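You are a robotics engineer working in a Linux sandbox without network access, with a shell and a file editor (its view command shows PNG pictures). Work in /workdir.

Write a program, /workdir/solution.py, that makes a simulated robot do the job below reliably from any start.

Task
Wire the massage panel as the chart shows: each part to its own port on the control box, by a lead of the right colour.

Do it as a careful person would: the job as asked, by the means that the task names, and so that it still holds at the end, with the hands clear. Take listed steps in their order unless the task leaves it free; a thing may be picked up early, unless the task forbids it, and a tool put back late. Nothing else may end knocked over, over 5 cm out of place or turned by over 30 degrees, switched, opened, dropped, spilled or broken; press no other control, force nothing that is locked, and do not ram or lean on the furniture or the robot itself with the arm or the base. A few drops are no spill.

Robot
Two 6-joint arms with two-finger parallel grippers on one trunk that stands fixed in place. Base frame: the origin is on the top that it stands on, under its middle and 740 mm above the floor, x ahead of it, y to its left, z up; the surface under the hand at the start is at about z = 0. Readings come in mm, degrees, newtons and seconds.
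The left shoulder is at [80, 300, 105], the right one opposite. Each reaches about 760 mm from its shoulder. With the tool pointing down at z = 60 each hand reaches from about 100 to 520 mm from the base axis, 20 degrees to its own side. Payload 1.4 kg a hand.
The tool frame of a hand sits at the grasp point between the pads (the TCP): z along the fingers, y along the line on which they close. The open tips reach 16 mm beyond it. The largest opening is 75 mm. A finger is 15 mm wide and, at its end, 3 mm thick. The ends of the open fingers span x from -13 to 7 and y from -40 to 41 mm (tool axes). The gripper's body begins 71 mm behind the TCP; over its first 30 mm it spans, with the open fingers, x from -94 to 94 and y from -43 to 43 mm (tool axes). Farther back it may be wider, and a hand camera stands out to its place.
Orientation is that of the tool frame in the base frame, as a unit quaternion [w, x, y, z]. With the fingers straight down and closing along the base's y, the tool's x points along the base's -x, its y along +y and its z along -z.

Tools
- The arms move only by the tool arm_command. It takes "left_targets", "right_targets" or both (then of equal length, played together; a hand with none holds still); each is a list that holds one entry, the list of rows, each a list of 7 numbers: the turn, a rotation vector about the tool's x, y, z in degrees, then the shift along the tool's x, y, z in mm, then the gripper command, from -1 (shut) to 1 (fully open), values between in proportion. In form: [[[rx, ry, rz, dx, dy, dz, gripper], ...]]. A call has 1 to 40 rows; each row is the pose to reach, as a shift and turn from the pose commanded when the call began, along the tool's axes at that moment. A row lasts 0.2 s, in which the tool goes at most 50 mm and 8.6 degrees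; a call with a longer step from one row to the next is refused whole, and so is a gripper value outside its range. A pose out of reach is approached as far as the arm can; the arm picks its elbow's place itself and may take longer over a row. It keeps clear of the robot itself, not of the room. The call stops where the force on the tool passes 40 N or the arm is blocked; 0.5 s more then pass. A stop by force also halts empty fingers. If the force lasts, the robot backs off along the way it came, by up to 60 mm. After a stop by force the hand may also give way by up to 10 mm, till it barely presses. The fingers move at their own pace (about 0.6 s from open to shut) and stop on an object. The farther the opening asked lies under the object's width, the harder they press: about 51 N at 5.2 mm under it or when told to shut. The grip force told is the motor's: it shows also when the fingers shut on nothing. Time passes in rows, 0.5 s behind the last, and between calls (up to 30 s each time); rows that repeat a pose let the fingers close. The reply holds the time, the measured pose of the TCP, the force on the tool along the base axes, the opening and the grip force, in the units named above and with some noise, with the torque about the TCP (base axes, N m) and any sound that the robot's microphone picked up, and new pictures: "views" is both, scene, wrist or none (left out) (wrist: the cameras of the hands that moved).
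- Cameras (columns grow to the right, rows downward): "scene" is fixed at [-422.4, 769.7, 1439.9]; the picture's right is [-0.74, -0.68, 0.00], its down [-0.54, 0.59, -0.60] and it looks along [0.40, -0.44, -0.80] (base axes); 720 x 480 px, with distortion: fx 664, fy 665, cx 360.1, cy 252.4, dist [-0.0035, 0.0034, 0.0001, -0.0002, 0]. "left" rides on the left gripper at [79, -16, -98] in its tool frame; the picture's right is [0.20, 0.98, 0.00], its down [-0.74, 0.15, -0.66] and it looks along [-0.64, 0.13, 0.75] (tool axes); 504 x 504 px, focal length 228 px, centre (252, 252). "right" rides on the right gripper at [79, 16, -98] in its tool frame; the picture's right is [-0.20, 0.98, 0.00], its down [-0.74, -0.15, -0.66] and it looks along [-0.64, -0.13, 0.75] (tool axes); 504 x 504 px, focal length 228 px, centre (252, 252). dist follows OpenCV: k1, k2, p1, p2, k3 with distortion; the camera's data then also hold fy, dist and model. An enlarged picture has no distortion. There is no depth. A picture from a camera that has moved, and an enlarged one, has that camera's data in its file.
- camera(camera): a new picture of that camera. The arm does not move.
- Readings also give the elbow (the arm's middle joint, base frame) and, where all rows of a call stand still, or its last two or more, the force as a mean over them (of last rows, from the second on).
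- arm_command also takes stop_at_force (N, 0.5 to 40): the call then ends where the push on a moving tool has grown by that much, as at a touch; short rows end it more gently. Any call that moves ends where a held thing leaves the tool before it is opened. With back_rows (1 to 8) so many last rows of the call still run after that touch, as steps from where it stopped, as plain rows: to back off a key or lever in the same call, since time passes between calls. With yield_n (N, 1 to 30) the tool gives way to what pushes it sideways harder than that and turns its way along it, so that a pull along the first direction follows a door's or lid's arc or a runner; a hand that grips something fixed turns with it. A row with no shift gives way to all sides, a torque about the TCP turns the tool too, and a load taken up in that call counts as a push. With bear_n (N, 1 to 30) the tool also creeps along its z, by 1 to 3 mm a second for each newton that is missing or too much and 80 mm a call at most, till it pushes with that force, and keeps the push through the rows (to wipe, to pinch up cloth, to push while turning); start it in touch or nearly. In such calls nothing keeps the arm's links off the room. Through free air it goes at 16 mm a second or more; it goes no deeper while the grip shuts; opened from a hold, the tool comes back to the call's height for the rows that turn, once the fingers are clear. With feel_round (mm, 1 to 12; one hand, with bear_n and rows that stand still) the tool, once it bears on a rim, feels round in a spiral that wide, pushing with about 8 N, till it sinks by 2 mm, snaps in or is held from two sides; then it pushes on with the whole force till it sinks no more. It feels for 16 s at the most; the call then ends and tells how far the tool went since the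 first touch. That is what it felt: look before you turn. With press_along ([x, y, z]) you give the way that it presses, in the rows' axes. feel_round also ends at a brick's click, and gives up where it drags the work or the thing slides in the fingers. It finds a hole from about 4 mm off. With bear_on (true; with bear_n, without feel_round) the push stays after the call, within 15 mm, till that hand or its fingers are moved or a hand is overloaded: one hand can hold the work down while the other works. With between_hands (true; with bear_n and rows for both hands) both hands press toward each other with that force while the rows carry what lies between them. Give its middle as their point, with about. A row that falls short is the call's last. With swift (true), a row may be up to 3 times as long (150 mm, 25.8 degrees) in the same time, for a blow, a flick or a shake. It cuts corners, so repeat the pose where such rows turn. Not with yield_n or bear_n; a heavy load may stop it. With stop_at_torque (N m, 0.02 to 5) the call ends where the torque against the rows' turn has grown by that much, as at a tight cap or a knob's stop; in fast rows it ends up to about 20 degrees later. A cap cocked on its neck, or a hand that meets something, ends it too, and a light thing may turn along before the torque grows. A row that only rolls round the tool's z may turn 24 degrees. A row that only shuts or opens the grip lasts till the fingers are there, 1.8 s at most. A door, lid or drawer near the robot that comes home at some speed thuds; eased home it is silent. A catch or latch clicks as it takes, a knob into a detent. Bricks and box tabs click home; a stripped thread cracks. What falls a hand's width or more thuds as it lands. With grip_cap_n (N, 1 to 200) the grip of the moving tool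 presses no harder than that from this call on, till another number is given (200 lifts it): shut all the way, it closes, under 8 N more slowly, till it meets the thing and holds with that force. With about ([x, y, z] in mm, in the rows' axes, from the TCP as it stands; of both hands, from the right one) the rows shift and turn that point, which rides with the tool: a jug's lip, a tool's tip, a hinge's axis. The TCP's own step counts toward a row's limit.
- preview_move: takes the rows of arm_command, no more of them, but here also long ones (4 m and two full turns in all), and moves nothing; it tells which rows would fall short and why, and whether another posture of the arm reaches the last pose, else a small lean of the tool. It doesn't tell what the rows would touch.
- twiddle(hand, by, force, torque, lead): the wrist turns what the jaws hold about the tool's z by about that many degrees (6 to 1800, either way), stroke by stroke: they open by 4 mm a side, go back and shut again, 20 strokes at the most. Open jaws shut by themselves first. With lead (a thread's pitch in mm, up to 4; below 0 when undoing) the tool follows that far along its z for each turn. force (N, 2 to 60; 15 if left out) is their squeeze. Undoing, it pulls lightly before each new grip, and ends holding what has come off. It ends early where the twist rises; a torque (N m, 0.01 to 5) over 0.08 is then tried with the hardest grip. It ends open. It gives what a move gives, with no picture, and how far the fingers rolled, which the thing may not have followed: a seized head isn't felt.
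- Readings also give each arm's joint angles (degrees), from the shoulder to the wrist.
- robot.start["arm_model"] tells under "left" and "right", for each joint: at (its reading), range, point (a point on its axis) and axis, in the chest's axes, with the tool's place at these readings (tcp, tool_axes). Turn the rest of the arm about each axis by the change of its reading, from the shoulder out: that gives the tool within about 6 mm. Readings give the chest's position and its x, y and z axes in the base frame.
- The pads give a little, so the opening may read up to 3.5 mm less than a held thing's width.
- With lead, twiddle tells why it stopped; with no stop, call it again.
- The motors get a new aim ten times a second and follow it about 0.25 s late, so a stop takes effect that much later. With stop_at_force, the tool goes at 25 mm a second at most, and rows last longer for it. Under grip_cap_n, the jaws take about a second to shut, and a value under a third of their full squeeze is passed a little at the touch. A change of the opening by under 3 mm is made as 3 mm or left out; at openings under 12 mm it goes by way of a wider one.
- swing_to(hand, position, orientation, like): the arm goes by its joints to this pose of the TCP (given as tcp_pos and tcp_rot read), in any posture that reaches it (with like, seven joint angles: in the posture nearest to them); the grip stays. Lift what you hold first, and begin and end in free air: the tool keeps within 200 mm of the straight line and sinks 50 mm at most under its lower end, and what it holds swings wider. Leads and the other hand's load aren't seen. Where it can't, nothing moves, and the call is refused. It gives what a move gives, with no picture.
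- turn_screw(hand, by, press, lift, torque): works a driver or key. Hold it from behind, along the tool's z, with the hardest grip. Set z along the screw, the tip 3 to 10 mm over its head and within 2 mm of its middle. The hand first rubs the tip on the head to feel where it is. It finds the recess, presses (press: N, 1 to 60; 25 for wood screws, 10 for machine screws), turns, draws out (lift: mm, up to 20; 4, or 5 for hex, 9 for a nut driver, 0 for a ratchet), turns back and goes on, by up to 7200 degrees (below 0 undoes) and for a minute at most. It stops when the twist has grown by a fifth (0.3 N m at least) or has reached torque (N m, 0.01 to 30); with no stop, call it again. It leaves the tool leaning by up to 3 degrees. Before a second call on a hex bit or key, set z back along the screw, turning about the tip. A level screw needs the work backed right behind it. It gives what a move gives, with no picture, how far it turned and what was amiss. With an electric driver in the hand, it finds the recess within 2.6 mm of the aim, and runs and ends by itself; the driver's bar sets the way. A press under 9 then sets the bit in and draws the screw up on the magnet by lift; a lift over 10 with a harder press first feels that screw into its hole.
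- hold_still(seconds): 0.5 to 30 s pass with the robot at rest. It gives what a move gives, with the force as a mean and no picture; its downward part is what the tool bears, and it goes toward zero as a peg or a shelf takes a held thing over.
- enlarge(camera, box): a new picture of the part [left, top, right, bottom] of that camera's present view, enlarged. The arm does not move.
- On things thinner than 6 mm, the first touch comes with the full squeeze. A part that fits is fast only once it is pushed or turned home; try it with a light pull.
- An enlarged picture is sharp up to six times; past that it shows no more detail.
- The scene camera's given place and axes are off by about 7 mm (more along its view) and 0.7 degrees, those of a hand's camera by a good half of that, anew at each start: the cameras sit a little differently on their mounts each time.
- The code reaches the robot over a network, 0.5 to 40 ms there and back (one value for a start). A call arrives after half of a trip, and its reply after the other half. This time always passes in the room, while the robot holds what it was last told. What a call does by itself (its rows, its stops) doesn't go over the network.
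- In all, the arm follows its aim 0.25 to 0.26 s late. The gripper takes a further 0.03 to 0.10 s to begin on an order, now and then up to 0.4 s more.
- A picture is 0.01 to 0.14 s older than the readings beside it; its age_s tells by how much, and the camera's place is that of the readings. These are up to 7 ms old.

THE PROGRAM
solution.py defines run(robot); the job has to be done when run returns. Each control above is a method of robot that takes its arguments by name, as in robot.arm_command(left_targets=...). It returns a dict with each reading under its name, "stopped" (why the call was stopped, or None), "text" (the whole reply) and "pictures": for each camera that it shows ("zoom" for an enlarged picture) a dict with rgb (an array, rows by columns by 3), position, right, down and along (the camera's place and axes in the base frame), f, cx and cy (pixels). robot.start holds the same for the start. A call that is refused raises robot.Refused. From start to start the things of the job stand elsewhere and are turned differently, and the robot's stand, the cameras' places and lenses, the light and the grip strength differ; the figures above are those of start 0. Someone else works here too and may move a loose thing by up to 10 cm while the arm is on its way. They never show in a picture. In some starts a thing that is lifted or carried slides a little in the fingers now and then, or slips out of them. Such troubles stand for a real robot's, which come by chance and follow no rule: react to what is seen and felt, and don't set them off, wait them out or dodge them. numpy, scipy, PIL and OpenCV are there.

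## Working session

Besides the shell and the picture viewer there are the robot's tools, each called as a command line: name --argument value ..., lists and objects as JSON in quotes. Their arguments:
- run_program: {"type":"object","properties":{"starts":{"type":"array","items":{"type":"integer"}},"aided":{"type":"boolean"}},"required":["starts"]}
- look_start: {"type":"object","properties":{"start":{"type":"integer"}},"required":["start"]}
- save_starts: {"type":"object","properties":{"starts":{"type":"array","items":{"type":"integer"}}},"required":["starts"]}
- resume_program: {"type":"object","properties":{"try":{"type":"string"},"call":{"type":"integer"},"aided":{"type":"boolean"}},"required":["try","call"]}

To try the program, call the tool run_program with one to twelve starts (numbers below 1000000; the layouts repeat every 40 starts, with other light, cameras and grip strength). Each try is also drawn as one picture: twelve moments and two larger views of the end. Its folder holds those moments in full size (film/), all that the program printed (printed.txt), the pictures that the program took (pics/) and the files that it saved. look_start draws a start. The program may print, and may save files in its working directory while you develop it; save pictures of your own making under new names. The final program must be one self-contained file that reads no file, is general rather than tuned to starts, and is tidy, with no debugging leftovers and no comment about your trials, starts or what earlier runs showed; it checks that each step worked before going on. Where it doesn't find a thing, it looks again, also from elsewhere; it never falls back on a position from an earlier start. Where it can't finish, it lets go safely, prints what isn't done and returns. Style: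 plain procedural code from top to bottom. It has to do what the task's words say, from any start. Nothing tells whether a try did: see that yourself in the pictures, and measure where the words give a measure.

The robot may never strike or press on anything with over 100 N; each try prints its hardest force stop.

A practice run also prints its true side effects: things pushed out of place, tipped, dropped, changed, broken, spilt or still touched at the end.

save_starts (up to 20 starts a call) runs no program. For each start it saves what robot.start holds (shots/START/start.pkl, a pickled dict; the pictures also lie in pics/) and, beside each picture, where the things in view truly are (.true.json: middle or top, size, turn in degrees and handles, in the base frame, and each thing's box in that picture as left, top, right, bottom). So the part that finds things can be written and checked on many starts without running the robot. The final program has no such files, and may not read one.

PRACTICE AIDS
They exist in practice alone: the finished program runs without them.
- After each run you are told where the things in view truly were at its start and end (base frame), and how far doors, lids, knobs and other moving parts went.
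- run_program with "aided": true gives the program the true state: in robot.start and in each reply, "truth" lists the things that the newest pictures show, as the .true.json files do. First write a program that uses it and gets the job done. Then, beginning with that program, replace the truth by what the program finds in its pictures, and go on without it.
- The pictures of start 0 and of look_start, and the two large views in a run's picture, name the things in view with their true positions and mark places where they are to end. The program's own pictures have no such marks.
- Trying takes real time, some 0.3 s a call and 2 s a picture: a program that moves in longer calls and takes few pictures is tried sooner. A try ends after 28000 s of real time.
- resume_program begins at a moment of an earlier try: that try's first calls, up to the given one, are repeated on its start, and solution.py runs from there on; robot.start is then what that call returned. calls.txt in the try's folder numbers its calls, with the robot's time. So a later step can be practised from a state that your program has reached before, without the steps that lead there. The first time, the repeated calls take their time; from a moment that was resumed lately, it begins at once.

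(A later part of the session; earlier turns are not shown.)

```bash
cd /workdir/src; cat p1*.py
```

```text
"""Wire the massage panel: each part to its own port on the control box.

Lengths are in mm and angles in degrees. Once the panel has been found, places are given in
its frame: the origin on the table under its middle, x away from the robot, z up. The panel
stands loose; if it shifts, the frame goes with it, and `job.room` tells where the table then is.
"""
import re
from itertools import product
from types import SimpleNamespace

import cv2
import numpy as np
from scipy.optimize import least_squares
from scipy.spatial.transform import Rotation

# The panel and its chart: lead colour, port on the box, socket on the part.
WIRING = {
    "BATT": ("yellow", (-25, 36), (-101, -40)),
    "HAND": ("blue", (-25, 0), (-101, 40)),
    "M1": ("grey", (11, 48), (80, 145)),
    "M2": ("grey", (11, 16), (80, -145)),
    "M3": ("grey", (11, -16), (-80, 145)),
    "HEAT": ("red", (-25, -36), (95, 0)),
    "M4": ("grey", (11, -48), (-80, -145)),
}
# The side of the panel (left 1, right -1) on which the search for a lead begins.
USUAL_SIDE = {"red": 1, "blue": -1}
# By the side it comes from, the turn of the second yellow plug that lets the slack fall clear of the sockets.
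SLACK_TURN = {"left": -60, "right": -15}
PANEL_TOP, SOCKET_TOP, MOTOR_RADIUS = 10.0, 36.0, 23.0
SOCKETS = np.array([(*xy, SOCKET_TOP) for _, *ends in WIRING.values() for xy in ends])
MOTORS = [np.array([x, y, SOCKET_TOP]) for x in (-80, 80) for y in (-145, 145)]
# Rounded blocks as seen from above: middle, half length and width without the rounding, radius, top.
BLOCKS = [((-6, 0), (86, 143), 40, PANEL_TOP), ((-8, 0), (44, 66), 0, SOCKET_TOP),
          *((middle, (20, 30), 0, SOCKET_TOP) for middle in ((89, 0), (-105, 40), (-105, -40))),
          *((motor[:2], (0, 0), MOTOR_RADIUS, SOCKET_TOP) for motor in MOTORS)]
CHART_FOOT, CHART_HALF_WIDTH = 150.0, 225.0

# The arms: link lengths, joint ranges, and the hand's shape in tool axes.
UPPER_ARM, FOREARM, ELBOW_BEND, WRIST_LINK = 264.0, 252.3, 13.77, 74.0
WRIST_TO_TCP = np.array([44.0, 0.0, 166.4])
# The elbow is kept well bent, as a stretched arm tells forces badly.
JOINT_LOW = np.array([-145, -88, 39, -88, -88, -118])
JOINT_HIGH = np.array([145, 118, 175, 88, 88, 118])
PAD = np.array([-2.5, 0.0, 10.5])
HAND_SHAPE = np.array([(x, side * y, z) for side in (-1, 1) for x, y, z in (
    (7, 20, -10), (-26, 20, -4), (-45, 25, -25), (-70, 30, -38), (-97, 35, -48), (7, 35, -50),
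    (-94, 43, -71), (-30, 43, -71), (30, 43, -71), (86, 28, -97), (99, 28, -113),
    (86, 0, -97), (-97, 0, -60), (-85, 35, -190), (10, 35, -190))])
# Likely size of an arm's errors: joint zeros, place of its base, turn and shift of its camera.
ERROR_SPREAD = np.array([2, .4, .6, 3, 3, 3, 15, 15, 6, .4, .4, .4, 4, 4, 4])
# Heights of the pads: over the seated plugs, over the wired leads, with a whole lead hanging,
# and with that lead over the wired ones.
LOW_HEIGHT, SAFE_HEIGHT, CARRY_HEIGHT, CROSSING_HEIGHT = 108.0, 210.0, 300.0, 400.0
OPEN_GAP, NARROW_GAP = 28.0, 19.0
# The hand's least tilt while it holds a plug upright.
LEAST_TILT = 17
# After so many seconds, no further attempt is begun.
TIME_LIMIT = 8000
UP = np.array([0.0, 0.0, 1.0])


# ---------------------------------------------------------------- geometry

def unit(v):
    return np.asarray(v, float) / np.linalg.norm(v)


def wrap(angle):
    return (angle + 180) % 360 - 180


def heading(azimuth):
    return np.array([np.cos(np.radians(azimuth)), np.sin(np.radians(azimuth)), 0.0])


def azimuth_of(v):
    return np.degrees(np.arctan2(v[1], v[0]))


def span(a, b):
    """Distance between two places as seen from above."""
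    return np.hypot(a[0] - b[0], a[1] - b[1])


def at_height(point, z):
    return np.array([point[0], point[1], z], float)


def turn(axis, angle):
    """Rotation about the x (0), y (1) or z (2) axis."""
    i, j = (axis + 1) % 3, (axis + 2) % 3
    R = np.eye(3)
    R[i, i] = R[j, j] = np.cos(np.radians(angle))
    R[j, i] = np.sin(np.radians(angle))
    R[i, j] = -R[j, i]
    return R


def from_rotvec(v):
    return cv2.Rodrigues(np.radians(np.asarray(v, float)))[0]


def to_rotvec(R):
    return Rotation.from_matrix(R).as_rotvec(degrees=True)


def pose(R, p):
    T = np.eye(4)
    T[:3, :3], T[:3, 3] = R, p
    return T


def invert(T):
    return pose(T[:3, :3].T, -T[:3, :3].T @ T[:3, 3])


def apply(T, points):
    return np.asarray(points, float) @ T[:3, :3].T + T[:3, 3]


def hand_pose(point, azimuth, tilt, held=PAD):
    """Tool pose that has the tool's point `held` at `point`.

    The fingers point down, the camera stands toward `azimuth`, and `tilt` lowers the camera.
    """
    R = turn(2, azimuth) @ turn(1, tilt) @ turn(0, 180)
    return pose(R, np.asarray(point, float) - R @ held)


def ground(points, border=0.0):
    """Height of the panel and its parts under the points, each part widened by `border`."""
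    height = np.zeros(points.shape[:-1])
    for middle, half, radius, top in BLOCKS:
        outside = np.linalg.norm((abs(points[..., :2] - middle) - half).clip(0), axis=-1)
        height = np.where(outside <= radius + border, top, height)
    return height


def to_chart(job, points):
    """How far the points lie before or beside the chart, which leans back from its foot."""
    x, y, z = apply(invert(job.room), points).T
    return np.maximum(CHART_FOOT + .15 * z - x, abs(y) - CHART_HALF_WIDTH)


def clearance(job, T):
    """Room between the hand, fingertips apart, and the panel, the seated plugs and the chart."""
    points = apply(T, HAND_SHAPE)
    height = ground(points, 6)
    for socket in job.seated:
        over_plug = np.linalg.norm(points[:, :2] - socket, axis=1) < 18
        height[over_plug & (HAND_SHAPE[:, 2] < -20)] = SOCKET_TOP + 28
    return min((points[:, 2] - height).min(), to_chart(job, points).min())


# ---------------------------------------------------------------- kinematics

def forward(q, side):
    swivel = turn(2, q[0])
    last = swivel @ turn(1, q[1] + q[2] + q[3])
    wrist = ([60, 300 * side, 105] + 20 * swivel[:, 0]
             + UPPER_ARM * swivel @ turn(1, q[1])[:, 2]
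             + FOREARM * swivel @ turn(1, q[1] + q[2] - ELBOW_BEND)[:, 2]
             + WRIST_LINK * last[:, 2])
    R = last @ turn(0, -q[4]) @ turn(2, q[5])
    return pose(R, wrist + R @ WRIST_TO_TCP)


def inverse(T, side):
    """Joint angles for a tool pose; out of reach, the elbow comes out beyond its range."""
    wrist = T[:3, 3] - T[:3, :3] @ WRIST_TO_TCP - [60, 300 * side, 105]
    swivel = azimuth_of(wrist)
    R = turn(2, -swivel) @ T[:3, :3]
    pitch = np.degrees(np.arctan2(R[0, 2], R[2, 2])) % 360
    yaw = np.degrees(np.arcsin(np.clip(R[1, 2], -1, 1)))
    roll = azimuth_of((turn(0, yaw) @ turn(1, -pitch) @ R)[:, 0])
    out = np.hypot(*wrist[:2]) - 20 - WRIST_LINK * np.sin(np.radians(pitch))
    up = wrist[2] - WRIST_LINK * np.cos(np.radians(pitch))
    cosine = (out ** 2 + up ** 2 - UPPER_ARM ** 2 - FOREARM ** 2) / (2 * UPPER_ARM * FOREARM)
    bend = np.arccos(np.clip(cosine, -1, 1))
    shoulder = np.degrees(np.arctan2(out, up) - np.arctan2(
        FOREARM * np.sin(bend), UPPER_ARM + FOREARM * np.cos(bend)))
    elbow = np.degrees(bend) + ELBOW_BEND
    return np.array([swivel, shoulder, elbow, pitch - shoulder - elbow, yaw, roll])


def read_joints(reply, name, side):
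    a = reply[name + "_joint angles"]
    return np.array([-side * a[0], a[1], a[3], a[4], side * (a[5] - 90), -side * a[6]])


def true_pose(arm, joints, error):
    """Where the tool really is at these joint readings."""
    T = forward(joints + error[:6], arm.side)
    T[:3, 3] += error[6:9]
    return T


def joints_for(arm, T):
    """The joint readings at which the tool really is at T."""
    return inverse(pose(T[:3, :3], T[:3, 3] - arm.error[6:9]), arm.side) - arm.error[:6]


def reach(arm, T):
    """How many degrees the tightest joint has to spare at T."""
    q = joints_for(arm, T)
    return min((q - JOINT_LOW).min(), (JOINT_HIGH - q).min())


def within_range(q):
    """The nearest joint angles that the arm may take; where it can't stretch so far, the hand keeps its turn."""
    bend = max(JOINT_LOW[2] - q[2], 0)
    return (q + bend * np.array([0, -.5, 1, -.5, 0, 0])).clip(JOINT_LOW, JOINT_HIGH)


def clear_of_shoulder(arm, T):
    """True if neither the camera nor the gripper comes too near the arm's own shoulder."""
    q = joints_for(arm, T)
    camera, pads = apply(forward(q, arm.side), [(87, -21 * arm.side, -80), PAD]) - [60, 300 * arm.side, 105]
    return np.linalg.norm(camera) > 82 + .5 * max(-camera[2], 0) and np.hypot(*pads[:2]) > 123 + .33 * abs(q[5])


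def base_of(arm):
    return np.array([60, 300 * arm.side, 0]) + arm.error[6:9]


def faces_panel(arm):
    """True if the arm stands right in front of the panel, with no room to pass between them."""
    return abs(base_of(arm)[1]) < 150


def tool_now(arm):
    return true_pose(arm, read_joints(arm.reply, arm.name, arm.side), arm.error)


def eased_pose(arm, point, azimuth, tilt):
    """Like hand_pose, but leaned outward and turned back as far as the wrist needs."""
    outward = unit((point - base_of(arm)) * [1, 1, 0])
    lean = 0.0
    for _ in range(60):
        R = from_rotvec(lean * np.cross(outward, UP)) @ hand_pose(point, azimuth, tilt)[:3, :3]
        T = pose(R, point - R @ PAD)
        q = joints_for(arm, T)
        if q[3] > JOINT_HIGH[3] - 1 or q[2] < JOINT_LOW[2] + 3:
            lean += 1.5
        elif abs(q[5]) > JOINT_HIGH[5] - 1:
            azimuth -= 1.5 * np.sign(wrap(azimuth - azimuth_of(-outward)))
        else:
            break
    return T


# ---------------------------------------------------------------- moving

def new_arm(robot, name):
    side = 1 if name == "left" else -1
    tool = forward(read_joints(robot.start, name, side), side)
    lens = robot.start["pictures"][name]
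    return SimpleNamespace(robot=robot, name=name, side=side, reply=robot.start, aim=tool, grip=1.0,
                           lens=lens, mount=invert(tool) @ camera_pose(lens), error=np.zeros(15),
                           usual=np.zeros(15), views=[], fingertips=[], table=None, held=None,
                           clicked=False)


def reading(arm, what):
    return arm.reply[arm.name + "_" + what]


def forget_aim(arm):
    """Go on from where the tool has got to, instead of from where it was sent."""
    arm.aim = forward(read_joints(arm.reply, arm.name, arm.side), arm.side)


def send_rows(arm, rows, **options):
    rows = [[float(v) for v in row] + [arm.grip] for row in rows]
    arm.reply = arm.robot.arm_command(**{arm.name + "_targets": [rows]}, **options)
    arm.clicked |= bool(re.search(r"heard:.*snap", arm.reply["text"]))


def move(arm, *poses, step=30.0, **options):
    """Take the tool through the poses, by at most `step` a row, or as near to each as it gets.

    A stop that was not asked for is a setback.
    """
    start, path = arm.aim, []
    for index, T in enumerate(poses):
        goal = forward(within_range(joints_for(arm, T)), arm.side)
        change = invert(start) @ goal
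        spin, shift = to_rotvec(change[:3, :3]), change[:3, 3]
        count = int(max(np.linalg.norm(shift) / step, np.linalg.norm(spin) / 8)) + 1
        path += [(index, start @ pose(from_rotvec(spin * k / count), shift * k / count))
                 for k in range(1, count + 1)]
        start = goal
    for first in range(0, len(path), 20):
        changes = [invert(arm.aim) @ T for _, T in path[first:first + 20]]
        send_rows(arm, [[*to_rotvec(D[:3, :3]), *D[:3, 3]] for D in changes], **options)
        arm.aim = arm.aim @ changes[-1]
        if arm.reply["stopped"]:
            forget_aim(arm)
            if "stop_at_force" in options:
                return
            raise RuntimeError(arm.reply["stopped"])
        short_row = re.search(r"out of reach\D*(\d+)", arm.reply["text"])
        if short_row:
            forget_aim(arm)
            missed = path[first + int(short_row[1]) - 1][0]
            return move(arm, *poses[missed + 1:], step=step, **options)


def settle(arm, T, tolerance=1.0, step=15.0):
    """Bring the tool to T where little holds it back, making up for the give of the joints."""
    for _ in range(3):
        forget_aim(arm)
        move(arm, T, step=step)
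        if np.linalg.norm(tool_now(arm)[:3, 3] - T[:3, 3]) < tolerance:
            break


def set_gap(arm, gap):
    arm.grip = 2 * gap / 75 - 1
    send_rows(arm, [[0] * 6] * 2, grip_cap_n=200)


def squeeze(arm, force=200):
    arm.grip = -1.0
    send_rows(arm, [[0] * 6] * 3, grip_cap_n=force)


def stance(arm):
    """Where the pads are now, with the hand's azimuth and tilt."""
    T = tool_now(arm)
    azimuth = azimuth_of(np.cross(UP, T[:3, 1]))
    return apply(T, PAD), azimuth, -np.degrees(np.arcsin(T[2, 0]))


def twist(arm, point, azimuth):
    """How far the hand is turned from the middle of the wrist's range."""
    return wrap(azimuth - azimuth_of(base_of(arm) - point))


def between(arm, start, goal, share):
    """A stance on the way from one to another, turning the way that the wrist allows."""
    point = start[0] + share * (goal[0] - start[0])
    turned = (1 - share) * twist(arm, *start[:2]) + share * twist(arm, *goal[:2])
    return point, azimuth_of(base_of(arm) - point) + turned, start[2] + share * (goal[2] - start[2])


def glide(arm, *stances, step=35.0):
    """Move through (point, azimuth, tilt) stances in straight lines."""
    forget_aim(arm)
    here, poses = stance(arm), []
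    for goal in stances:
        turned = max(abs(twist(arm, *goal[:2]) - twist(arm, *here[:2])), abs(goal[2] - here[2]))
        count = int(max(np.linalg.norm(goal[0] - here[0]) / (.9 * step), turned / 6)) + 1
        poses += [eased_pose(arm, *between(arm, here, goal, k / count)) for k in range(1, count + 1)]
        here = goal
    move(arm, *poses, step=step)


def rise(arm, height, step):
    point, azimuth, tilt = stance(arm)
    glide(arm, (point + height * UP, azimuth, tilt), step=step)


def travel(arm, goal, height=SAFE_HEIGHT, step=35.0):
    """Go up, across and down to a stance."""
    glide(arm, *[(at_height(point, max(point[2], height)), azimuth, tilt)
                 for point, azimuth, tilt in (stance(arm), goal)], goal, step=step)


def park(arm):
    outward = 30 * arm.side + arm.error[0]
    point = base_of(arm) + 270 * heading(outward) + 230 * UP
    if np.linalg.norm(stance(arm)[0] - point) > 30:
        travel(arm, (point, 180 + outward, 15))


def take_turn(job, arm):
    """Get the other arm out of the way."""
    if job.busy is not arm:
        park(job.busy)
        job.busy = arm
```

```bash
cd /workdir/src; cat p2.py
```

```text
# ---------------------------------------------------------------- pictures

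def camera_pose(data):
    u, _, v = np.linalg.svd(np.stack([data["right"], data["down"], data["along"]], axis=1))
    return pose(u @ v, data["position"])


def true_mount(arm, error):
    return pose(from_rotvec(error[9:12]) @ arm.mount[:3, :3], arm.mount[:3, 3] + error[12:15])


def take_picture(arm, around=None, zoom=1.0):
    """A picture of the hand's camera, enlarged around a point if one is given."""
    if around is None:
        data = arm.robot.camera(camera=arm.name)["pictures"][arm.name]
    else:
        size = arm.lens["rgb"].shape[0]
        x, y, z = apply(invert(tool_now(arm) @ true_mount(arm, arm.error)), around)
        middle = np.array([arm.lens["cx"], arm.lens["cy"]]) + arm.lens["f"] * np.array([x, y]) / z
        width = int(size / zoom)
        left, top = (int(v) for v in np.clip(middle - width / 2, 0, size - width))
        box = [left, top, left + width, top + width]
        data = arm.robot.enlarge(camera=arm.name, box=box)["pictures"]["zoom"]
    joints = inverse(camera_pose(data) @ invert(arm.mount), arm.side)
    tool = true_pose(arm, joints, arm.error)
    return SimpleNamespace(rgb=np.asarray(data["rgb"], np.float32), f=data["f"], joints=joints,
                           centre=np.array([data["cx"], data["cy"]]) - .5, tool=tool,
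                           camera=tool @ true_mount(arm, arm.error))


def project(picture, points, camera=None):
    p = apply(invert(picture.camera if camera is None else camera), points)
    return picture.centre + picture.f * p[..., :2] / np.maximum(p[..., 2:], 1e-3)


def on_level(picture, pixels, z):
    """The places at height z that the pixels show."""
    xy = (np.asarray(pixels, float) - picture.centre) / picture.f
    rays = np.concatenate([xy, np.ones_like(xy[..., :1])], axis=-1) @ picture.camera[:3, :3].T
    eye = picture.camera[:3, 3]
    return eye + rays * (z - eye[2]) / np.minimum(rays[..., 2:], -1e-3)


def sample(picture, image, points):
    pixels = project(picture, points).astype(np.float32).clip(-9, 9999)
    return cv2.remap(image, pixels, None, cv2.INTER_LINEAR, borderMode=cv2.BORDER_REPLICATE)


def top_view(picture, corner, size, grain):
    """The picture as seen from above on the level of `corner`; rows run along x."""
    x, y = np.mgrid[0:size[0]:grain, 0:size[1]:grain]
    pixels = project(picture, np.stack([x, y, 0 * x], axis=-1) + corner).astype(np.float32)
    return cv2.remap(picture.rgb, pixels.clip(-9, 9999), None, cv2.INTER_CUBIC)


def features(picture, blur):
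    """Per pixel, the log of the brightness, of red over blue, and of green over the other two."""
    smooth = cv2.GaussianBlur(picture.rgb, (0, 0), blur)
    red, green, blue = np.log(smooth + 8).transpose(2, 0, 1)
    return np.dstack([np.log(smooth.max(axis=2) + 8), red - blue, green - (red + blue) / 2])


def climb(score, start, spread, rounds=12, tries=250):
    """The best parameters near `start`, by sampling ever closer around the best ones."""
    noise = np.random.default_rng(0).standard_normal((rounds, tries, len(start)))
    middle, shape = np.array(start, float), np.diag(np.array(spread, float))
    for draws in noise:
        guesses = middle + draws @ shape.T
        best = guesses[np.argsort(-score(guesses))[:tries // 8]]
        away = best - middle
        shape = np.linalg.cholesky(.8 * away.T @ away / len(best) + .2 * shape @ shape.T)
        middle = best.mean(axis=0)
    return middle, score(middle[None])[0]


def stance_for(place, azimuth, tilt, held):
    """The stance that has the tool's point `held` at `place`."""
    return apply(hand_pose(place, azimuth, tilt, held), PAD), azimuth, tilt


def viewing(arm, target, distance, azimuth, tilt, past=(40, 0, 25)):
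    """The stance in which the camera sees the target beyond the tool's point `past`."""
    eye = arm.mount[:3, 3]
    return stance_for(target, azimuth, tilt, eye + distance * unit(past - eye))


# ---------------------------------------------------------------- panel and calibration

def find_holes(picture, middle, size):
    """Places of the empty sockets around `middle`: dark holes in a ring on white."""
    grain, half = .5, 21
    corner = at_height(np.asarray(middle[:2]) - np.asarray(size) / 2, SOCKET_TOP)
    view = top_view(picture, corner, size, grain)
    offsets = np.mgrid[-half:half + 1, -half:half + 1]
    out = np.hypot(*offsets) * grain
    pattern = (1 - (out < 2.6) - .5 * (abs(out - 7.5) < 1)).astype(np.float32)
    match = cv2.matchTemplate(view.min(axis=2), cv2.GaussianBlur(pattern, (0, 0), 1.5),
                              cv2.TM_CCOEFF_NORMED)
    bright, holes = view.max(axis=2), []
    for peak in np.argwhere((match == cv2.dilate(match, np.ones((15, 15)))) & (match > .6)):
        centre = peak + float(half)
        for _ in range(4):
            patch = cv2.getRectSubPix(bright, out.shape, (centre[1], centre[0]))
            white = np.median(patch[abs(out - 5.1) < .6])
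            weight = np.clip(.8 * white - patch, 0, None) * (out < 4.6)
            centre += (offsets * weight).sum(axis=(1, 2)) / (weight.sum() + 1e-6)
        if patch[half, half] < .75 * white and np.percentile(patch[abs(out - 4.8) < .4], 8) > .7 * white:
            holes.append(corner + [*(centre * grain), 0])
    return np.array(holes).reshape(-1, 3)


def find_ring(picture, socket):
    """Where the picture shows a socket, by the ring around it, which may be partly hidden."""
    image = np.log(cv2.GaussianBlur(picture.rgb.min(axis=2), (0, 0), 1.5) + 8)
    spokes = np.array([heading(azimuth) for azimuth in range(0, 360, 6)])
    centre = socket
    for width, grain in ((9, .4), (.6, .1)):
        centres = centre + np.pad(np.mgrid[-width:width:grain, -width:width:grain].reshape(2, -1).T,
                                  ((0, 0), (0, 1)))
        inner, first, second, outer = (sample(picture, image, centres[:, None] + radius * spokes)
                                       for radius in (6.25, 7.1, 8.3, 9.15))
        edges = np.minimum(inner - first, outer - second).clip(0)
        scores = (edges / (edges + .2)).mean(axis=1)
        centre = centres[scores.argmax()]
    note('   ring',centre-socket,scores.max())
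    return centre if scores.max() > .15 else socket


def find_motor(picture, motor):
    """Where the picture shows a motor, by the rim of its white top on the side away from the camera."""
    image = np.log(cv2.GaussianBlur(picture.rgb.min(axis=2), (0, 0), 1.5) + 8)
    away = azimuth_of(motor - picture.camera[:3, 3])
    spokes = np.array([heading(away + swing) for swing in range(-90, 91, 6)])
    centre = motor
    for width, grain in ((24, 1), (1.5, .25)):
        centres = centre + np.pad(np.mgrid[-width:width:grain, -width:width:grain].reshape(2, -1).T,
                                  ((0, 0), (0, 1)))
        inner, outer = (sample(picture, image, centres[:, None] + (MOTOR_RADIUS + out) * spokes)
                        for out in (-1.2, 1.2))
        scores = np.tanh(2 * (inner - outer)).mean(axis=1)
        centre = centres[scores.argmax()]
    note('   rim',centre-motor,scores.max())
    return centre if scores.max() > .3 else motor


def white_rims():
    """Points around the panel's white blocks and their outward normals, as complex numbers."""
    rims = []
    for middle, half, radius, _ in BLOCKS[1:]:
        for way in np.exp(1j * np.radians(np.arange(5, 360, 10))):
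            if radius:
                rims.append((complex(*middle) + radius * way, way))
            else:
                across, along = abs(way.real), abs(way.imag)
                normal = np.sign(way.real) if across > along else 1j * np.sign(way.imag)
                rims.append((complex(*middle) + complex(half[0] * way.real, half[1] * way.imag)
                             / max(across, along), normal))
    return np.array(rims).T


def find_panel_shift(picture):
    """How far the panel has been shifted and turned, by the outlines of its white blocks, and the fit."""
    rims, normals = white_rims()
    eye = complex(*picture.camera[:2, 3])

    def score(x, image, slack):
        turned = np.exp(1j * np.radians(x[:, 2:]))
        points, outward = x[:, :1] + 1j * x[:, 1:2] + turned * rims, turned * normals
        z = np.where(((eye - points) / outward).real > 0, PANEL_TOP + 2, SOCKET_TOP)
        inner, outer = (sample(picture, image, np.stack([p.real, p.imag, z], axis=-1))
                        for p in (points - slack * outward, points + slack * outward))
        return np.tanh(2 * (inner - outer)).mean(axis=1)

    coarse, fine = (np.log(cv2.GaussianBlur(picture.rgb.min(axis=2), (0, 0), blur) + 8) for blur in (2.5, .7))
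    guesses = np.mgrid[-112:113:8., -112:113:8., -42:43:6.].reshape(3, -1).T
    best = guesses[score(guesses, coarse, 8).argmax()]
    best, _ = climb(lambda x: score(x, coarse, 4), best, [5, 5, 3], 8)
    return climb(lambda x: score(x, fine, 1.5), best, [2, 2, 1], 8)


def camera_from_sockets(picture, holes):
    """The camera's pose in the panel's frame and the number of sockets that agree on it."""
    if len(holes) < 5:
        return None, 0
    seen, known = holes[:, 0] + 1j * holes[:, 1], SOCKETS[:, 0] + 1j * SOCKETS[:, 1]
    a, b, c, d = np.indices((len(seen), len(seen), len(known), len(known))).reshape(4, -1)
    with np.errstate(all="ignore"):
        scale = (seen[a] - seen[b]) / (known[c] - known[d])
    fits = (a < b) & (abs(scale - 1) < .25) & (abs(known[c] - known[d]) > 50)
    placed = seen[a[fits], None] + scale[fits, None] * (known - known[c[fits], None])
    misses = abs(placed[:, :, None] - seen)
    pixels, best = project(picture, holes), (None, 0)
    for guess in np.argsort(-np.exp(-(misses.min(axis=2) / 5) ** 2).sum(axis=1))[:4]:
        used, partner = misses[guess].min(axis=1) < 6, misses[guess].argmin(axis=1)
        start = picture.camera[:3, 3] + (SOCKETS - holes[partner])[used].mean(axis=0)
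        x = np.zeros(6)

        def camera(x):
            return pose(from_rotvec(x[:3]) @ picture.camera[:3, :3], start + x[3:])

        def residual(x):
            off = project(picture, SOCKETS[used], camera(x)) - pixels[partner[used]]
            return np.r_[off.ravel() / .2, x[:3] / 3, x[3:] / 15]

        for limit in (6, 3, 1):
            if used.sum() >= 4:
                x = least_squares(residual, x, loss="soft_l1").x
                off = np.linalg.norm(project(picture, SOCKETS, camera(x))[:, None] - pixels, axis=2)
                used, partner = off.min(axis=1) < limit, off.argmin(axis=1)
        if used.sum() > best[1]:
            best = camera(x), used.sum()
    return best


def fit_errors(arm):
    """Fit the arm's errors to all its views of the panel and of its own fingertips."""
    def residual(error):
        parts, mount = [(error - arm.usual) / ERROR_SPREAD], true_mount(arm, error)
        for joints, camera in arm.views:
            off = invert(camera) @ true_pose(arm, joints, error) @ mount
            parts += [(apply(off, 170 * UP) - 170 * UP) / .6, to_rotvec(off[:3, :3]) / .25]
        for point, ray in arm.fingertips:
            p = apply(invert(mount), point)
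            parts.append((p[:2] - ray * p[2]) / .15)
        return np.concatenate(parts)

    arm.error = least_squares(residual, arm.error, loss="soft_l1", x_scale=ERROR_SPREAD).x


def learn_from_panel(arm):
    picture = take_picture(arm)
    camera, count = camera_from_sockets(picture, find_holes(picture, (0, 0), (320, 420)))
    if count >= 7:
        arm.views.append((picture.joints, camera))
        fit_errors(arm)


def learn_from_fingertips(arm):
    """Find the fingertips in the picture, each opening serving as the other's background."""
    shots, found, offsets = [], [], []
    for gap in (50, 20):
        set_gap(arm, gap)
        picture = take_picture(arm, apply(tool_now(arm), PAD), 3)
        shots.append((reading(arm, "finger_gap"), picture,
                      cv2.GaussianBlur(picture.rgb.max(axis=2), (0, 0), 1)))
    for (gap, picture, image), (_, _, behind) in zip(shots, shots[::-1]):
        for side in (-1, 1):
            tip = np.array([4.3, side * (gap / 2 + 1.6), 16])
            expected, below = project(picture, apply(picture.tool, [tip, tip - 10 * UP]))
            near = np.hypot(*(np.indices(image.shape)[::-1] - expected[:, None, None])) < 50
            changed = near & (image < .8 * behind)
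            if changed.sum() < 150:
                return False
            finger = changed & (image < .5 * (behind + np.median(image[changed])))
            finger = cv2.morphologyEx(finger.astype(np.uint8), cv2.MORPH_OPEN, np.ones((3, 3)))
            _, labels, stats, _ = cv2.connectedComponentsWithStats(finger)
            if len(stats) < 2:
                return False
            pixels = np.argwhere(labels == 1 + stats[1:, 4].argmax())[:, ::-1]
            along = unit(expected - below)
            depth = pixels @ along
            end = pixels[depth > depth.max() - 4].mean(axis=0)
            end += along * (depth.max() - end @ along)
            found.append((tip, (end - picture.centre) / picture.f))
            offsets.append(end - expected)
    if np.ptp(offsets, axis=0).max() > 14:
        return False
    arm.fingertips = found
    arm.table = np.median(features(picture, 2)[:len(image) // 2], axis=(0, 1))
    fit_errors(arm)
    return True


def find_panel(job):
    """Look over the table for the pattern of sockets, and make the panel's frame the world's."""
    for x, y, arm in product((390, 300), (80, 380), job.arms):
        take_turn(job, arm)
        target = np.array([x, y * arm.side, SOCKET_TOP])
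        azimuth = azimuth_of(base_of(arm) - target)
        travel(arm, viewing(arm, target, 270, azimuth, 15))
        picture = take_picture(arm)
        camera, count = camera_from_sockets(picture, find_holes(picture, target, (500, 600)))
        if count >= 8:
            shift = -apply(picture.camera @ invert(camera), SOCKET_TOP * UP)[:2]
            for each in job.arms:
                each.usual[6:8] = each.error[6:8] = shift
            arm.views.append((picture.joints, camera))
            fit_errors(arm)
            return True
    return False


def calibrate(job, arm):
    """Learn an arm's errors by looking at the panel from several sides."""
    base = base_of(arm)
    if span(base, (0, 0)) > 600:
        return False
    take_turn(job, arm)
    target = 30 * unit(base) + SOCKET_TOP * UP
    for swing, tilt, distance in ((0, 10, 240), (-55, 30, 230), (-100, 10, 210), (-50, -5, 190),
                                  (10, 30, 220), (55, 0, 200), (100, 20, 220)):
        azimuth = azimuth_of(base) + swing
        travel(arm, viewing(arm, target, distance, azimuth, tilt), 130)
        learn_from_panel(arm)
    for x, y in ((-150, 290), (-60, 290), (-210, 60), (-210, 200), (0, 330)):
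        table = np.array([x, y * np.sign(base[1]), 0])
        azimuth = azimuth_of(base - table)
        travel(arm, viewing(arm, table, 260, azimuth, -10, PAD), 130)
        if learn_from_fingertips(arm):
            return len(arm.views) >= 3
    return False
```

```bash
cd /workdir/src; cat p3.py
```

```text
# ---------------------------------------------------------------- seeing plugs

# A plug's place is the middle of its body (24 mm long, 12 mm square); its axis points to the pin.
BODY_HALF, RELIEF_END = 12.0, -20.0
PINS = {"grey": (10, 2.75), "red": (10, 2.75), "yellow": (10, 2.75), "blue": (14, 1.75)}
# Body colours against the table's, as log ratios: red to blue, green to the other two.
TINTS = {"grey": (-.1, -.02), "red": (1.05, -.48), "yellow": (1.3, .48), "blue": (-1, -.08)}
GOOD_FIT = .55


def nose(colour):
    """From the middle of a plug's body to the end of its pin."""
    return BODY_HALF + PINS[colour][0]


def plug_axis(azimuth, pitch):
    a, p = np.radians(azimuth), np.radians(pitch)
    return np.stack([np.cos(p) * np.cos(a), np.cos(p) * np.sin(a), -np.sin(p)], axis=-1)


def plug_outline(colour):
    """Points on a plug's outline. Each row: along the axis, across it, in depth, outward along
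    the picture of the axis, whether it is on the body's side, the outward normal, and a weight,
    which is below zero where there must be no edge."""
    tip, pin = nose(colour), PINS[colour][1]
    rows = [(tip, u * pin, .6 * pin, 0, 0, 0, 1, 1.5) for u in (-.3, 0, .3)]
    rows += [(-10, u, -4, -2, 0, 0, -1, 1) for u in (-4, -2, 0, 2, 4)]
    rows += [(RELIEF_END, u, -2.3, 0, 0, 0, -1, 1) for u in (-1, 0, 1)]
    for side in (-1, 1):
        rows += [(s, 0, 0, 0, side, side, 0, 1) for s in np.linspace(-9, 9, 7)]
        rows += [(s, side * pin, 0, 0, 0, side, 0, 1) for s in np.linspace(15.5, tip - 2.5, 4)]
        rows += [(s, side * (5.25 + s / 7.3), 0, 0, 0, side, 0, .7) for s in (-15.5, -17, -18.5)]
        rows += [(s, side * 1.75, 0, 0, 0, side, 0, .5) for s in (-22, -25)]
        rows += [(10, side * u, 4, 2, 0, 0, 1, 1.5) for u in (3.6, 4.3)]
        rows += [(10, 0, 4, k, side, side, 0, -1.5) for k in (4, 6)]
    return np.array(rows, float).T


def plug_scores(picture, image, colour, centres, axes, slack, rolls=0):
    """How well each guess at a plug fits the picture: edges along its outline, and its colours."""
    def normed(v):
        return v / (np.linalg.norm(v, axis=-1, keepdims=True) + 1e-9)

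    def dot(a, b):
        return (a * b).sum(axis=-1, keepdims=True)

    def look(points):
        return sample(picture, image, points)

    def place(*terms):
        return sum(np.atleast_2d(amount)[..., None] * way[:, None] for amount, way in terms)

    sight = normed(centres - picture.camera[:3, 3])
    across = normed(np.cross(axes, sight))
    along = np.cross(sight, across)
    deep = np.cross(across, axes)
    deep *= np.where(dot(deep, along) < 0, -1, 1)
    skew = np.arccos(abs(dot(normed(np.cross(UP, axes)), across)).clip(0, 1)) + np.radians(rolls)
    half_width = 2 + 4 * (abs(np.cos(skew)) + abs(np.sin(skew)))
    s, u, t, k, on_side, out_u, out_k, weight = plug_outline(colour)
    from_behind = (dot(sight, axes) > 0) & (out_k < 0) & (abs(u) < 3)
    t = np.where(from_behind, np.where(s == RELIEF_END, 1.75, 3.4), t)
    edge = centres[:, None] + place((s, axes), (u + on_side * half_width, across), (t, deep), (k, along))

    def contrast(step):
        return np.linalg.norm((look(edge + step) - look(edge - step)) * [1, 2.5, 2.5], axis=-1)

    sharp = (contrast(slack * place((out_u, across), (out_k, along)))
             - .6 * contrast(slack * place((out_k, across), (out_u, along)))).clip(0)
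    sharp /= sharp + .2
    groups = (on_side < 0, on_side > 0, s >= 10, (s < 0) & (on_side == 0))
    weakest = np.min([sharp[:, group & (weight > 0)].mean(axis=1) for group in groups], axis=0)

    body = look(centres[:, None] + place((np.repeat([-8, -4, 0, 4, 8], 2), axes), ([-2.5, 2.5] * 5, across)))
    relief = look(centres[:, None] + place(([-16.5, -18], axes), ([-1, -1], deep)))
    tint = np.array(TINTS[colour])
    off_colour = np.linalg.norm(body[..., 1:] - tint, axis=-1) / (.07 + .45 * np.linalg.norm(tint))
    pin = look(centres[:, None] + place(([16, 17.5, 19], axes)))
    over_relief = [np.clip(part[..., 0].mean(axis=1) - relief[..., 0].mean(axis=1), -.6, .7)
                   for part in (body, pin)]
    return (.7 * sharp @ weight / weight.sum() + .4 * weakest + .15 * sum(over_relief)
            - .3 * (np.linalg.norm(pin[:, 1:, 1:], axis=-1) - .15).clip(0, .6).mean(axis=1)
            - .25 * np.minimum(off_colour ** 2, 2).mean(axis=1) - .4 * body[..., 0].std(axis=1))


def resting_height(centres, azimuth, pitch, roll):
    """Height of the body's middle when a plug rests there with its pin pitched down."""
    p, r = np.radians(pitch), np.radians(roll)
    tips = centres + 20 * plug_axis(azimuth, pitch)
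    return np.maximum(ground(centres) + 6 * (abs(np.cos(r)) + abs(np.sin(r))) * np.cos(p) + 9 * abs(np.sin(p)),
                      ground(tips) + 21 * np.sin(p) + 2.5 * np.cos(p))


def discord(earlier, centres, axes):
    """How badly guesses at a plug agree with an earlier sight of it, which tells little of depth."""
    ray, axis = unit(earlier.centre - earlier.eye), plug_axis(earlier.azimuth, earlier.pitch)
    off = centres - earlier.centre
    return (3 * np.log1p((np.cross(off, ray) ** 2).sum(axis=1) / 3.5 ** 2) + (off @ ray / 12) ** 2
            + (axes @ unit(np.cross(ray, axis)) / .06) ** 2 + ((axes - axis) ** 2).sum(axis=1) / .4 ** 2)


def fit_lying_plug(picture, image, colour, centre, azimuth, pitch, roll=0, earlier=None):
    """Refine a guess. A plug most likely rests on something, lies flat and isn't seen end on."""
    eye = picture.camera[:3, 3]
    sight = (centre - eye) / (eye - centre)[2]

    def placed(x):
        return centre + x[:, :3] * [1, 1, 0] - x[:, 2:3] * sight, plug_axis(x[:, 3], x[:, 4])

    def score(x):
        centres, axes = placed(x)
        afloat = centres[:, 2] - resting_height(centres, x[:, 3], x[:, 4], roll)
        doubt = (np.log1p((afloat / 2) ** 2) + (np.minimum(afloat, 0) / 5) ** 2 + roll / 45
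                 + 2 - 2 * np.exp(-(x[:, 4] / (8 + roll / 6)) ** 2) + 40 * (abs(axes @ unit(sight)) - .65).clip(0)
                 + (discord(earlier, centres, axes) if earlier else ((x[:, 4] - pitch) / 15) ** 2))
        return plug_scores(picture, image, colour, centres, axes, .9, roll) - .015 * doubt

    x, fit = climb(score, [0, 0, 0, azimuth, pitch], [1.2, 1.2, 5 if earlier else 2.4, 5, 6])
    return SimpleNamespace(colour=colour, centre=placed(x[None])[0][0], azimuth=x[3] % 360,
                           pitch=x[4], roll=roll, fit=fit, eye=eye)


def blurred_views(arm, picture, place):
    """The picture's features against the table's, for a coarse and for a fine fit at that place."""
    per_mm = picture.f / np.linalg.norm(picture.camera[:3, 3] - place)
    return [features(picture, max(mm * per_mm, .5)) - arm.table for mm in (1.2, .6)]


def find_again(arm, picture, earlier):
    """The best fit of a plug close to where an earlier picture showed it, on a face or on an edge."""
    coarse, fine = blurred_views(arm, picture, earlier.centre)
    shifts = np.arange(-15, 16, 1.5)
    centres = earlier.centre + np.array([(x, y, 0) for x in shifts for y in shifts])
    plugs = []
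    for pitch in (0, 12, 25, 40, 55):
        guesses = []
        for azimuth in earlier.azimuth + np.arange(-32, 33, 8):
            axes = np.tile(plug_axis(azimuth, pitch), (len(centres), 1))
            doubt = discord(earlier, earlier.centre[None], axes[:1])[0]
            scores = plug_scores(picture, coarse, earlier.colour, centres, axes, 1.6) - .005 * doubt
            guesses.append((scores.max(), centres[scores.argmax()], azimuth))
        _, centre, azimuth = max(guesses, key=lambda guess: guess[0])
        for roll in (0, 45):
            height = resting_height(centre[None], azimuth, pitch, roll)[0]
            guess = on_level(picture, project(picture, centre), height)
            plugs.append(fit_lying_plug(picture, fine, earlier.colour, guess, azimuth, pitch, roll, earlier))
    return max(plugs, key=lambda plug: plug.fit)


def behind_hand(arm, picture, points):
    """Which of the points are hidden by the fingers or lie outside the picture."""
    hidden = np.zeros(picture.rgb.shape[:2], np.uint8)
    half = reading(arm, "finger_gap") / 2
    for side in (-1, 1):
        finger = [(x, side * (half + y), z) for x, y, z in (
            (7, 0, 16), (7, 3, 16), (-8, 0, 16), (-8, 3, 16), (7, 30, -45), (7, 0, -70),
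            (7, 30, -70), (-97, 0, -48), (-97, 30, -48))]
        corners = project(picture, apply(picture.tool, finger)).astype(np.int32)
        cv2.fillConvexPoly(hidden, cv2.convexHull(corners), 1)
    pixels = project(picture, points).astype(np.float32).clip(-9, 9999).reshape(-1, 1, 2)
    return cv2.remap(hidden, pixels, None, cv2.INTER_NEAREST, borderValue=1).ravel() > 0


def find_plugs(job, arm, picture, colour, middle, radius, pitches):
    """The plugs of a colour that lie around `middle`, found from their black strain reliefs."""
    corner = at_height(np.asarray(middle[:2]) - radius, 15.0)
    view = np.log(top_view(picture, corner, (2 * radius, 2 * radius), 1).max(axis=2).clip(0) + 8)
    disc = cv2.getStructuringElement(cv2.MORPH_ELLIPSE, (13, 13))
    view = cv2.GaussianBlur(view, (0, 0), 1.3)
    spots = cv2.morphologyEx(view, cv2.MORPH_CLOSE, disc) - view
    peaks = np.argwhere((spots == cv2.dilate(spots, np.ones((7, 7)))) & (spots > .2))
    places = corner + np.pad(peaks[np.argsort(-spots[tuple(peaks.T)])], ((0, 0), (0, 1)))
    places = places[to_chart(job, places) > 2]
    if not len(places):
        return []
    places = places[~behind_hand(arm, picture, places)][:80]

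    coarse, fine = blurred_views(arm, picture, middle)
    azimuths, pitch, length = (a.ravel() for a in np.meshgrid(np.arange(0, 360, 7.5), pitches, [15.5, 18]))
    axes, guesses = plug_axis(azimuths, pitch), []
    for place in places:
        pixel = project(picture, place)
        floor = ground(on_level(picture, pixel, ground(place) + 8))
        centres = on_level(picture, pixel, floor + 6 + .55 * pitch[:, None]) + length[:, None] * axes
        scores = plug_scores(picture, coarse, colour, centres, axes, 1.6)
        best = scores.argmax()
        guesses.append((scores[best], centres[best], azimuths[best], pitch[best]))
    guesses = [guess for guess in sorted(guesses, key=lambda guess: -guess[0])[:8] if guess[0] > .25]
    plugs = sorted((fit_lying_plug(picture, fine, colour, *guess[1:]) for guess in guesses),
                   key=lambda plug: -plug.fit)
    return [plug for i, plug in enumerate(plugs)
            if plug.fit > GOOD_FIT and not behind_hand(arm, picture, plug.centre)[0]
            and all(span(plug.centre, better.centre) > 14 for better in plugs[:i])]


def held_axis(angle):
    """A held plug's axis in tool axes; `angle` runs from the fingers toward the camera."""
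    a = np.radians(angle)
    return np.stack([np.sin(a), 0 * a, np.cos(a)], axis=-1)


def held_plug(colour, angle, ahead, fit=0.0):
    """A plug in the fingers whose middle is `ahead` of the pads', with its tip in tool axes."""
    tip = PAD + (ahead + nose(colour)) * held_axis(angle) - .5 * held_axis(angle + 90)
    return SimpleNamespace(colour=colour, angle=angle, ahead=ahead, fit=fit, tip=tip)


def fit_held_plug(arm, picture, colour, angle, at_wall):
    """How the plug sits in the fingers, from the edges that run across it.

    Its angle is likely to be near the given one; at a wall, which hides the pin, it has to be.
    """
    eye = true_mount(arm, arm.error)[:3, 3]
    image = features(picture, .3 * picture.f / np.linalg.norm(PAD - eye)) - arm.table
    ahead, angles = (a.ravel() for a in np.meshgrid(np.arange(-8, 18, .2), np.arange(-10., 112)))
    axes, near = held_axis(angles), held_axis(angles + 90)
    centres = PAD + ahead[:, None] * axes - .5 * near
    away = (((centres - eye) * axes).sum(axis=1) > 0)[:, None]
    onward = np.cross([0, 1, 0], unit(PAD - eye))

    def look(along, toward_eye, across, shift=0.0):
        points = centres + along * axes + toward_eye * near + shift * onward
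        return sample(picture, image, apply(picture.tool, points[:, None] + np.outer(across, [0, 1, 0])))

    def step(along, toward_eye, across, shift=0.0):
        return look(along, toward_eye, across, shift + .5) - look(along, toward_eye, across, shift - .5)

    def edge(change):
        size = np.linalg.norm(change * [1, 2.5, 2.5], axis=-1)
        return (size / (size + .25)).mean(axis=1)

    def brighter(change):
        return (change[..., 0] / (abs(change[..., 0]) + .25)).mean(axis=1)

    radius, facing = PINS[colour][1], np.where(away, 1, -1)
    body = np.concatenate([look(s, 6, [-2, 2]) for s in (-9, -5, 0, 5, 9)], axis=1)
    relief = np.concatenate([look(s, 3, [0]) for s in (-15.5, -17, -18.5)], axis=1)
    tint = np.array(TINTS[colour])
    off_colour = np.linalg.norm(body[..., 1:] - tint, axis=-1) / (.12 + .6 * np.linalg.norm(tint))
    tip = step(nose(colour) - .3, .5 * radius * facing, np.array([-.35, 0, .35]) * radius)
    fit = (.7 * edge(tip) * (not at_wall)
           + .5 * edge(step(10, 4 * facing, [-3.7, 3.7], 2))
           + .5 * edge(np.where(away[..., None], step(10, 4, [-2, 0, 2], 2), step(12, radius, [-1, 0, 1])))
           - .5 * edge(look(10, 4, [-2, 0, 2], 1) - look(7, 4, [-2, 0, 2], 1))
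           + brighter(np.where(away[..., None], step(-12, 3.6, [-1, 0, 1]), step(-10, 4, [-1, 0, 1], -2)))
           - .6 * brighter(step(RELIEF_END + .3, np.where(away, 1.75, 2.5), [-.6, 0, .6]))
           + .5 * np.clip(np.median(body[..., 0], axis=1) - relief[..., 0].max(axis=1), -1, .7)
           - .5 * np.minimum(off_colour ** 2, 2).mean(axis=1))
    surprise = (angles - angle) ** 2
    best = np.argmax(fit - (surprise / 2500 if at_wall else np.minimum(surprise / 900, .15)))
    return held_plug(colour, angles[best], ahead[best], fit[best])


def find_pin_offset(picture, held):
    """How far the held plug's pin stands to the side of the middle between the fingers."""
    image, radius = features(picture, 1), PINS[held.colour][1]
    offsets = np.arange(-1.5, 1.6, .1)
    pin = held.tip - np.outer(np.linspace(2.5, PINS[held.colour][0] - 3, 5), held_axis(held.angle))

    def edge(across):
        inner, outer = (sample(picture, image, apply(picture.tool, pin + np.outer(offsets + y, [0, 1, 0])[:, None]))
                        for y in (across - .35, across + .35))
        size = np.linalg.norm(inner - outer, axis=-1)
        return (size / (size + .15)).mean(axis=1)

    left, right = edge(-radius), edge(radius)
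    return offsets[np.argmax(left + right + np.minimum(left, right) - (offsets / 5) ** 2)]


def holding(arm):
    return 8.5 < reading(arm, "finger_gap") < 17


def see_held_plug(arm, angle, at_wall=False):
    if not holding(arm):
        raise RuntimeError("the plug is not in the fingers")
    picture = take_picture(arm, apply(tool_now(arm), PAD + 5 * held_axis(angle)), 3.6)
    held = fit_held_plug(arm, picture, arm.held.colour, angle, at_wall)
    held.tip[1] = 0 if at_wall else find_pin_offset(picture, held)
    return held


def measure_plug(arm):
    """Measure how the plug sits in the fingers, lifting the hand where something hides it.

    An earlier measurement stands unless a good view tells otherwise.
    """
    likely, arm.held.fit = arm.held.angle, min(arm.held.fit, 1.75)
    for lift in (0, 15, 15):
        if lift:
            rise(arm, lift, 10)
        arm.held = max(arm.held, see_held_plug(arm, likely), key=lambda held: held.fit)
        if arm.held.fit > 1.85:
            break
    if arm.held.fit < 1.4:
        raise RuntimeError("the plug is not to be seen in the fingers")
    if not (-6.5 < arm.held.ahead < 14 and arm.held.angle < 109):
        raise RuntimeError("the plug sits badly in the fingers")
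```

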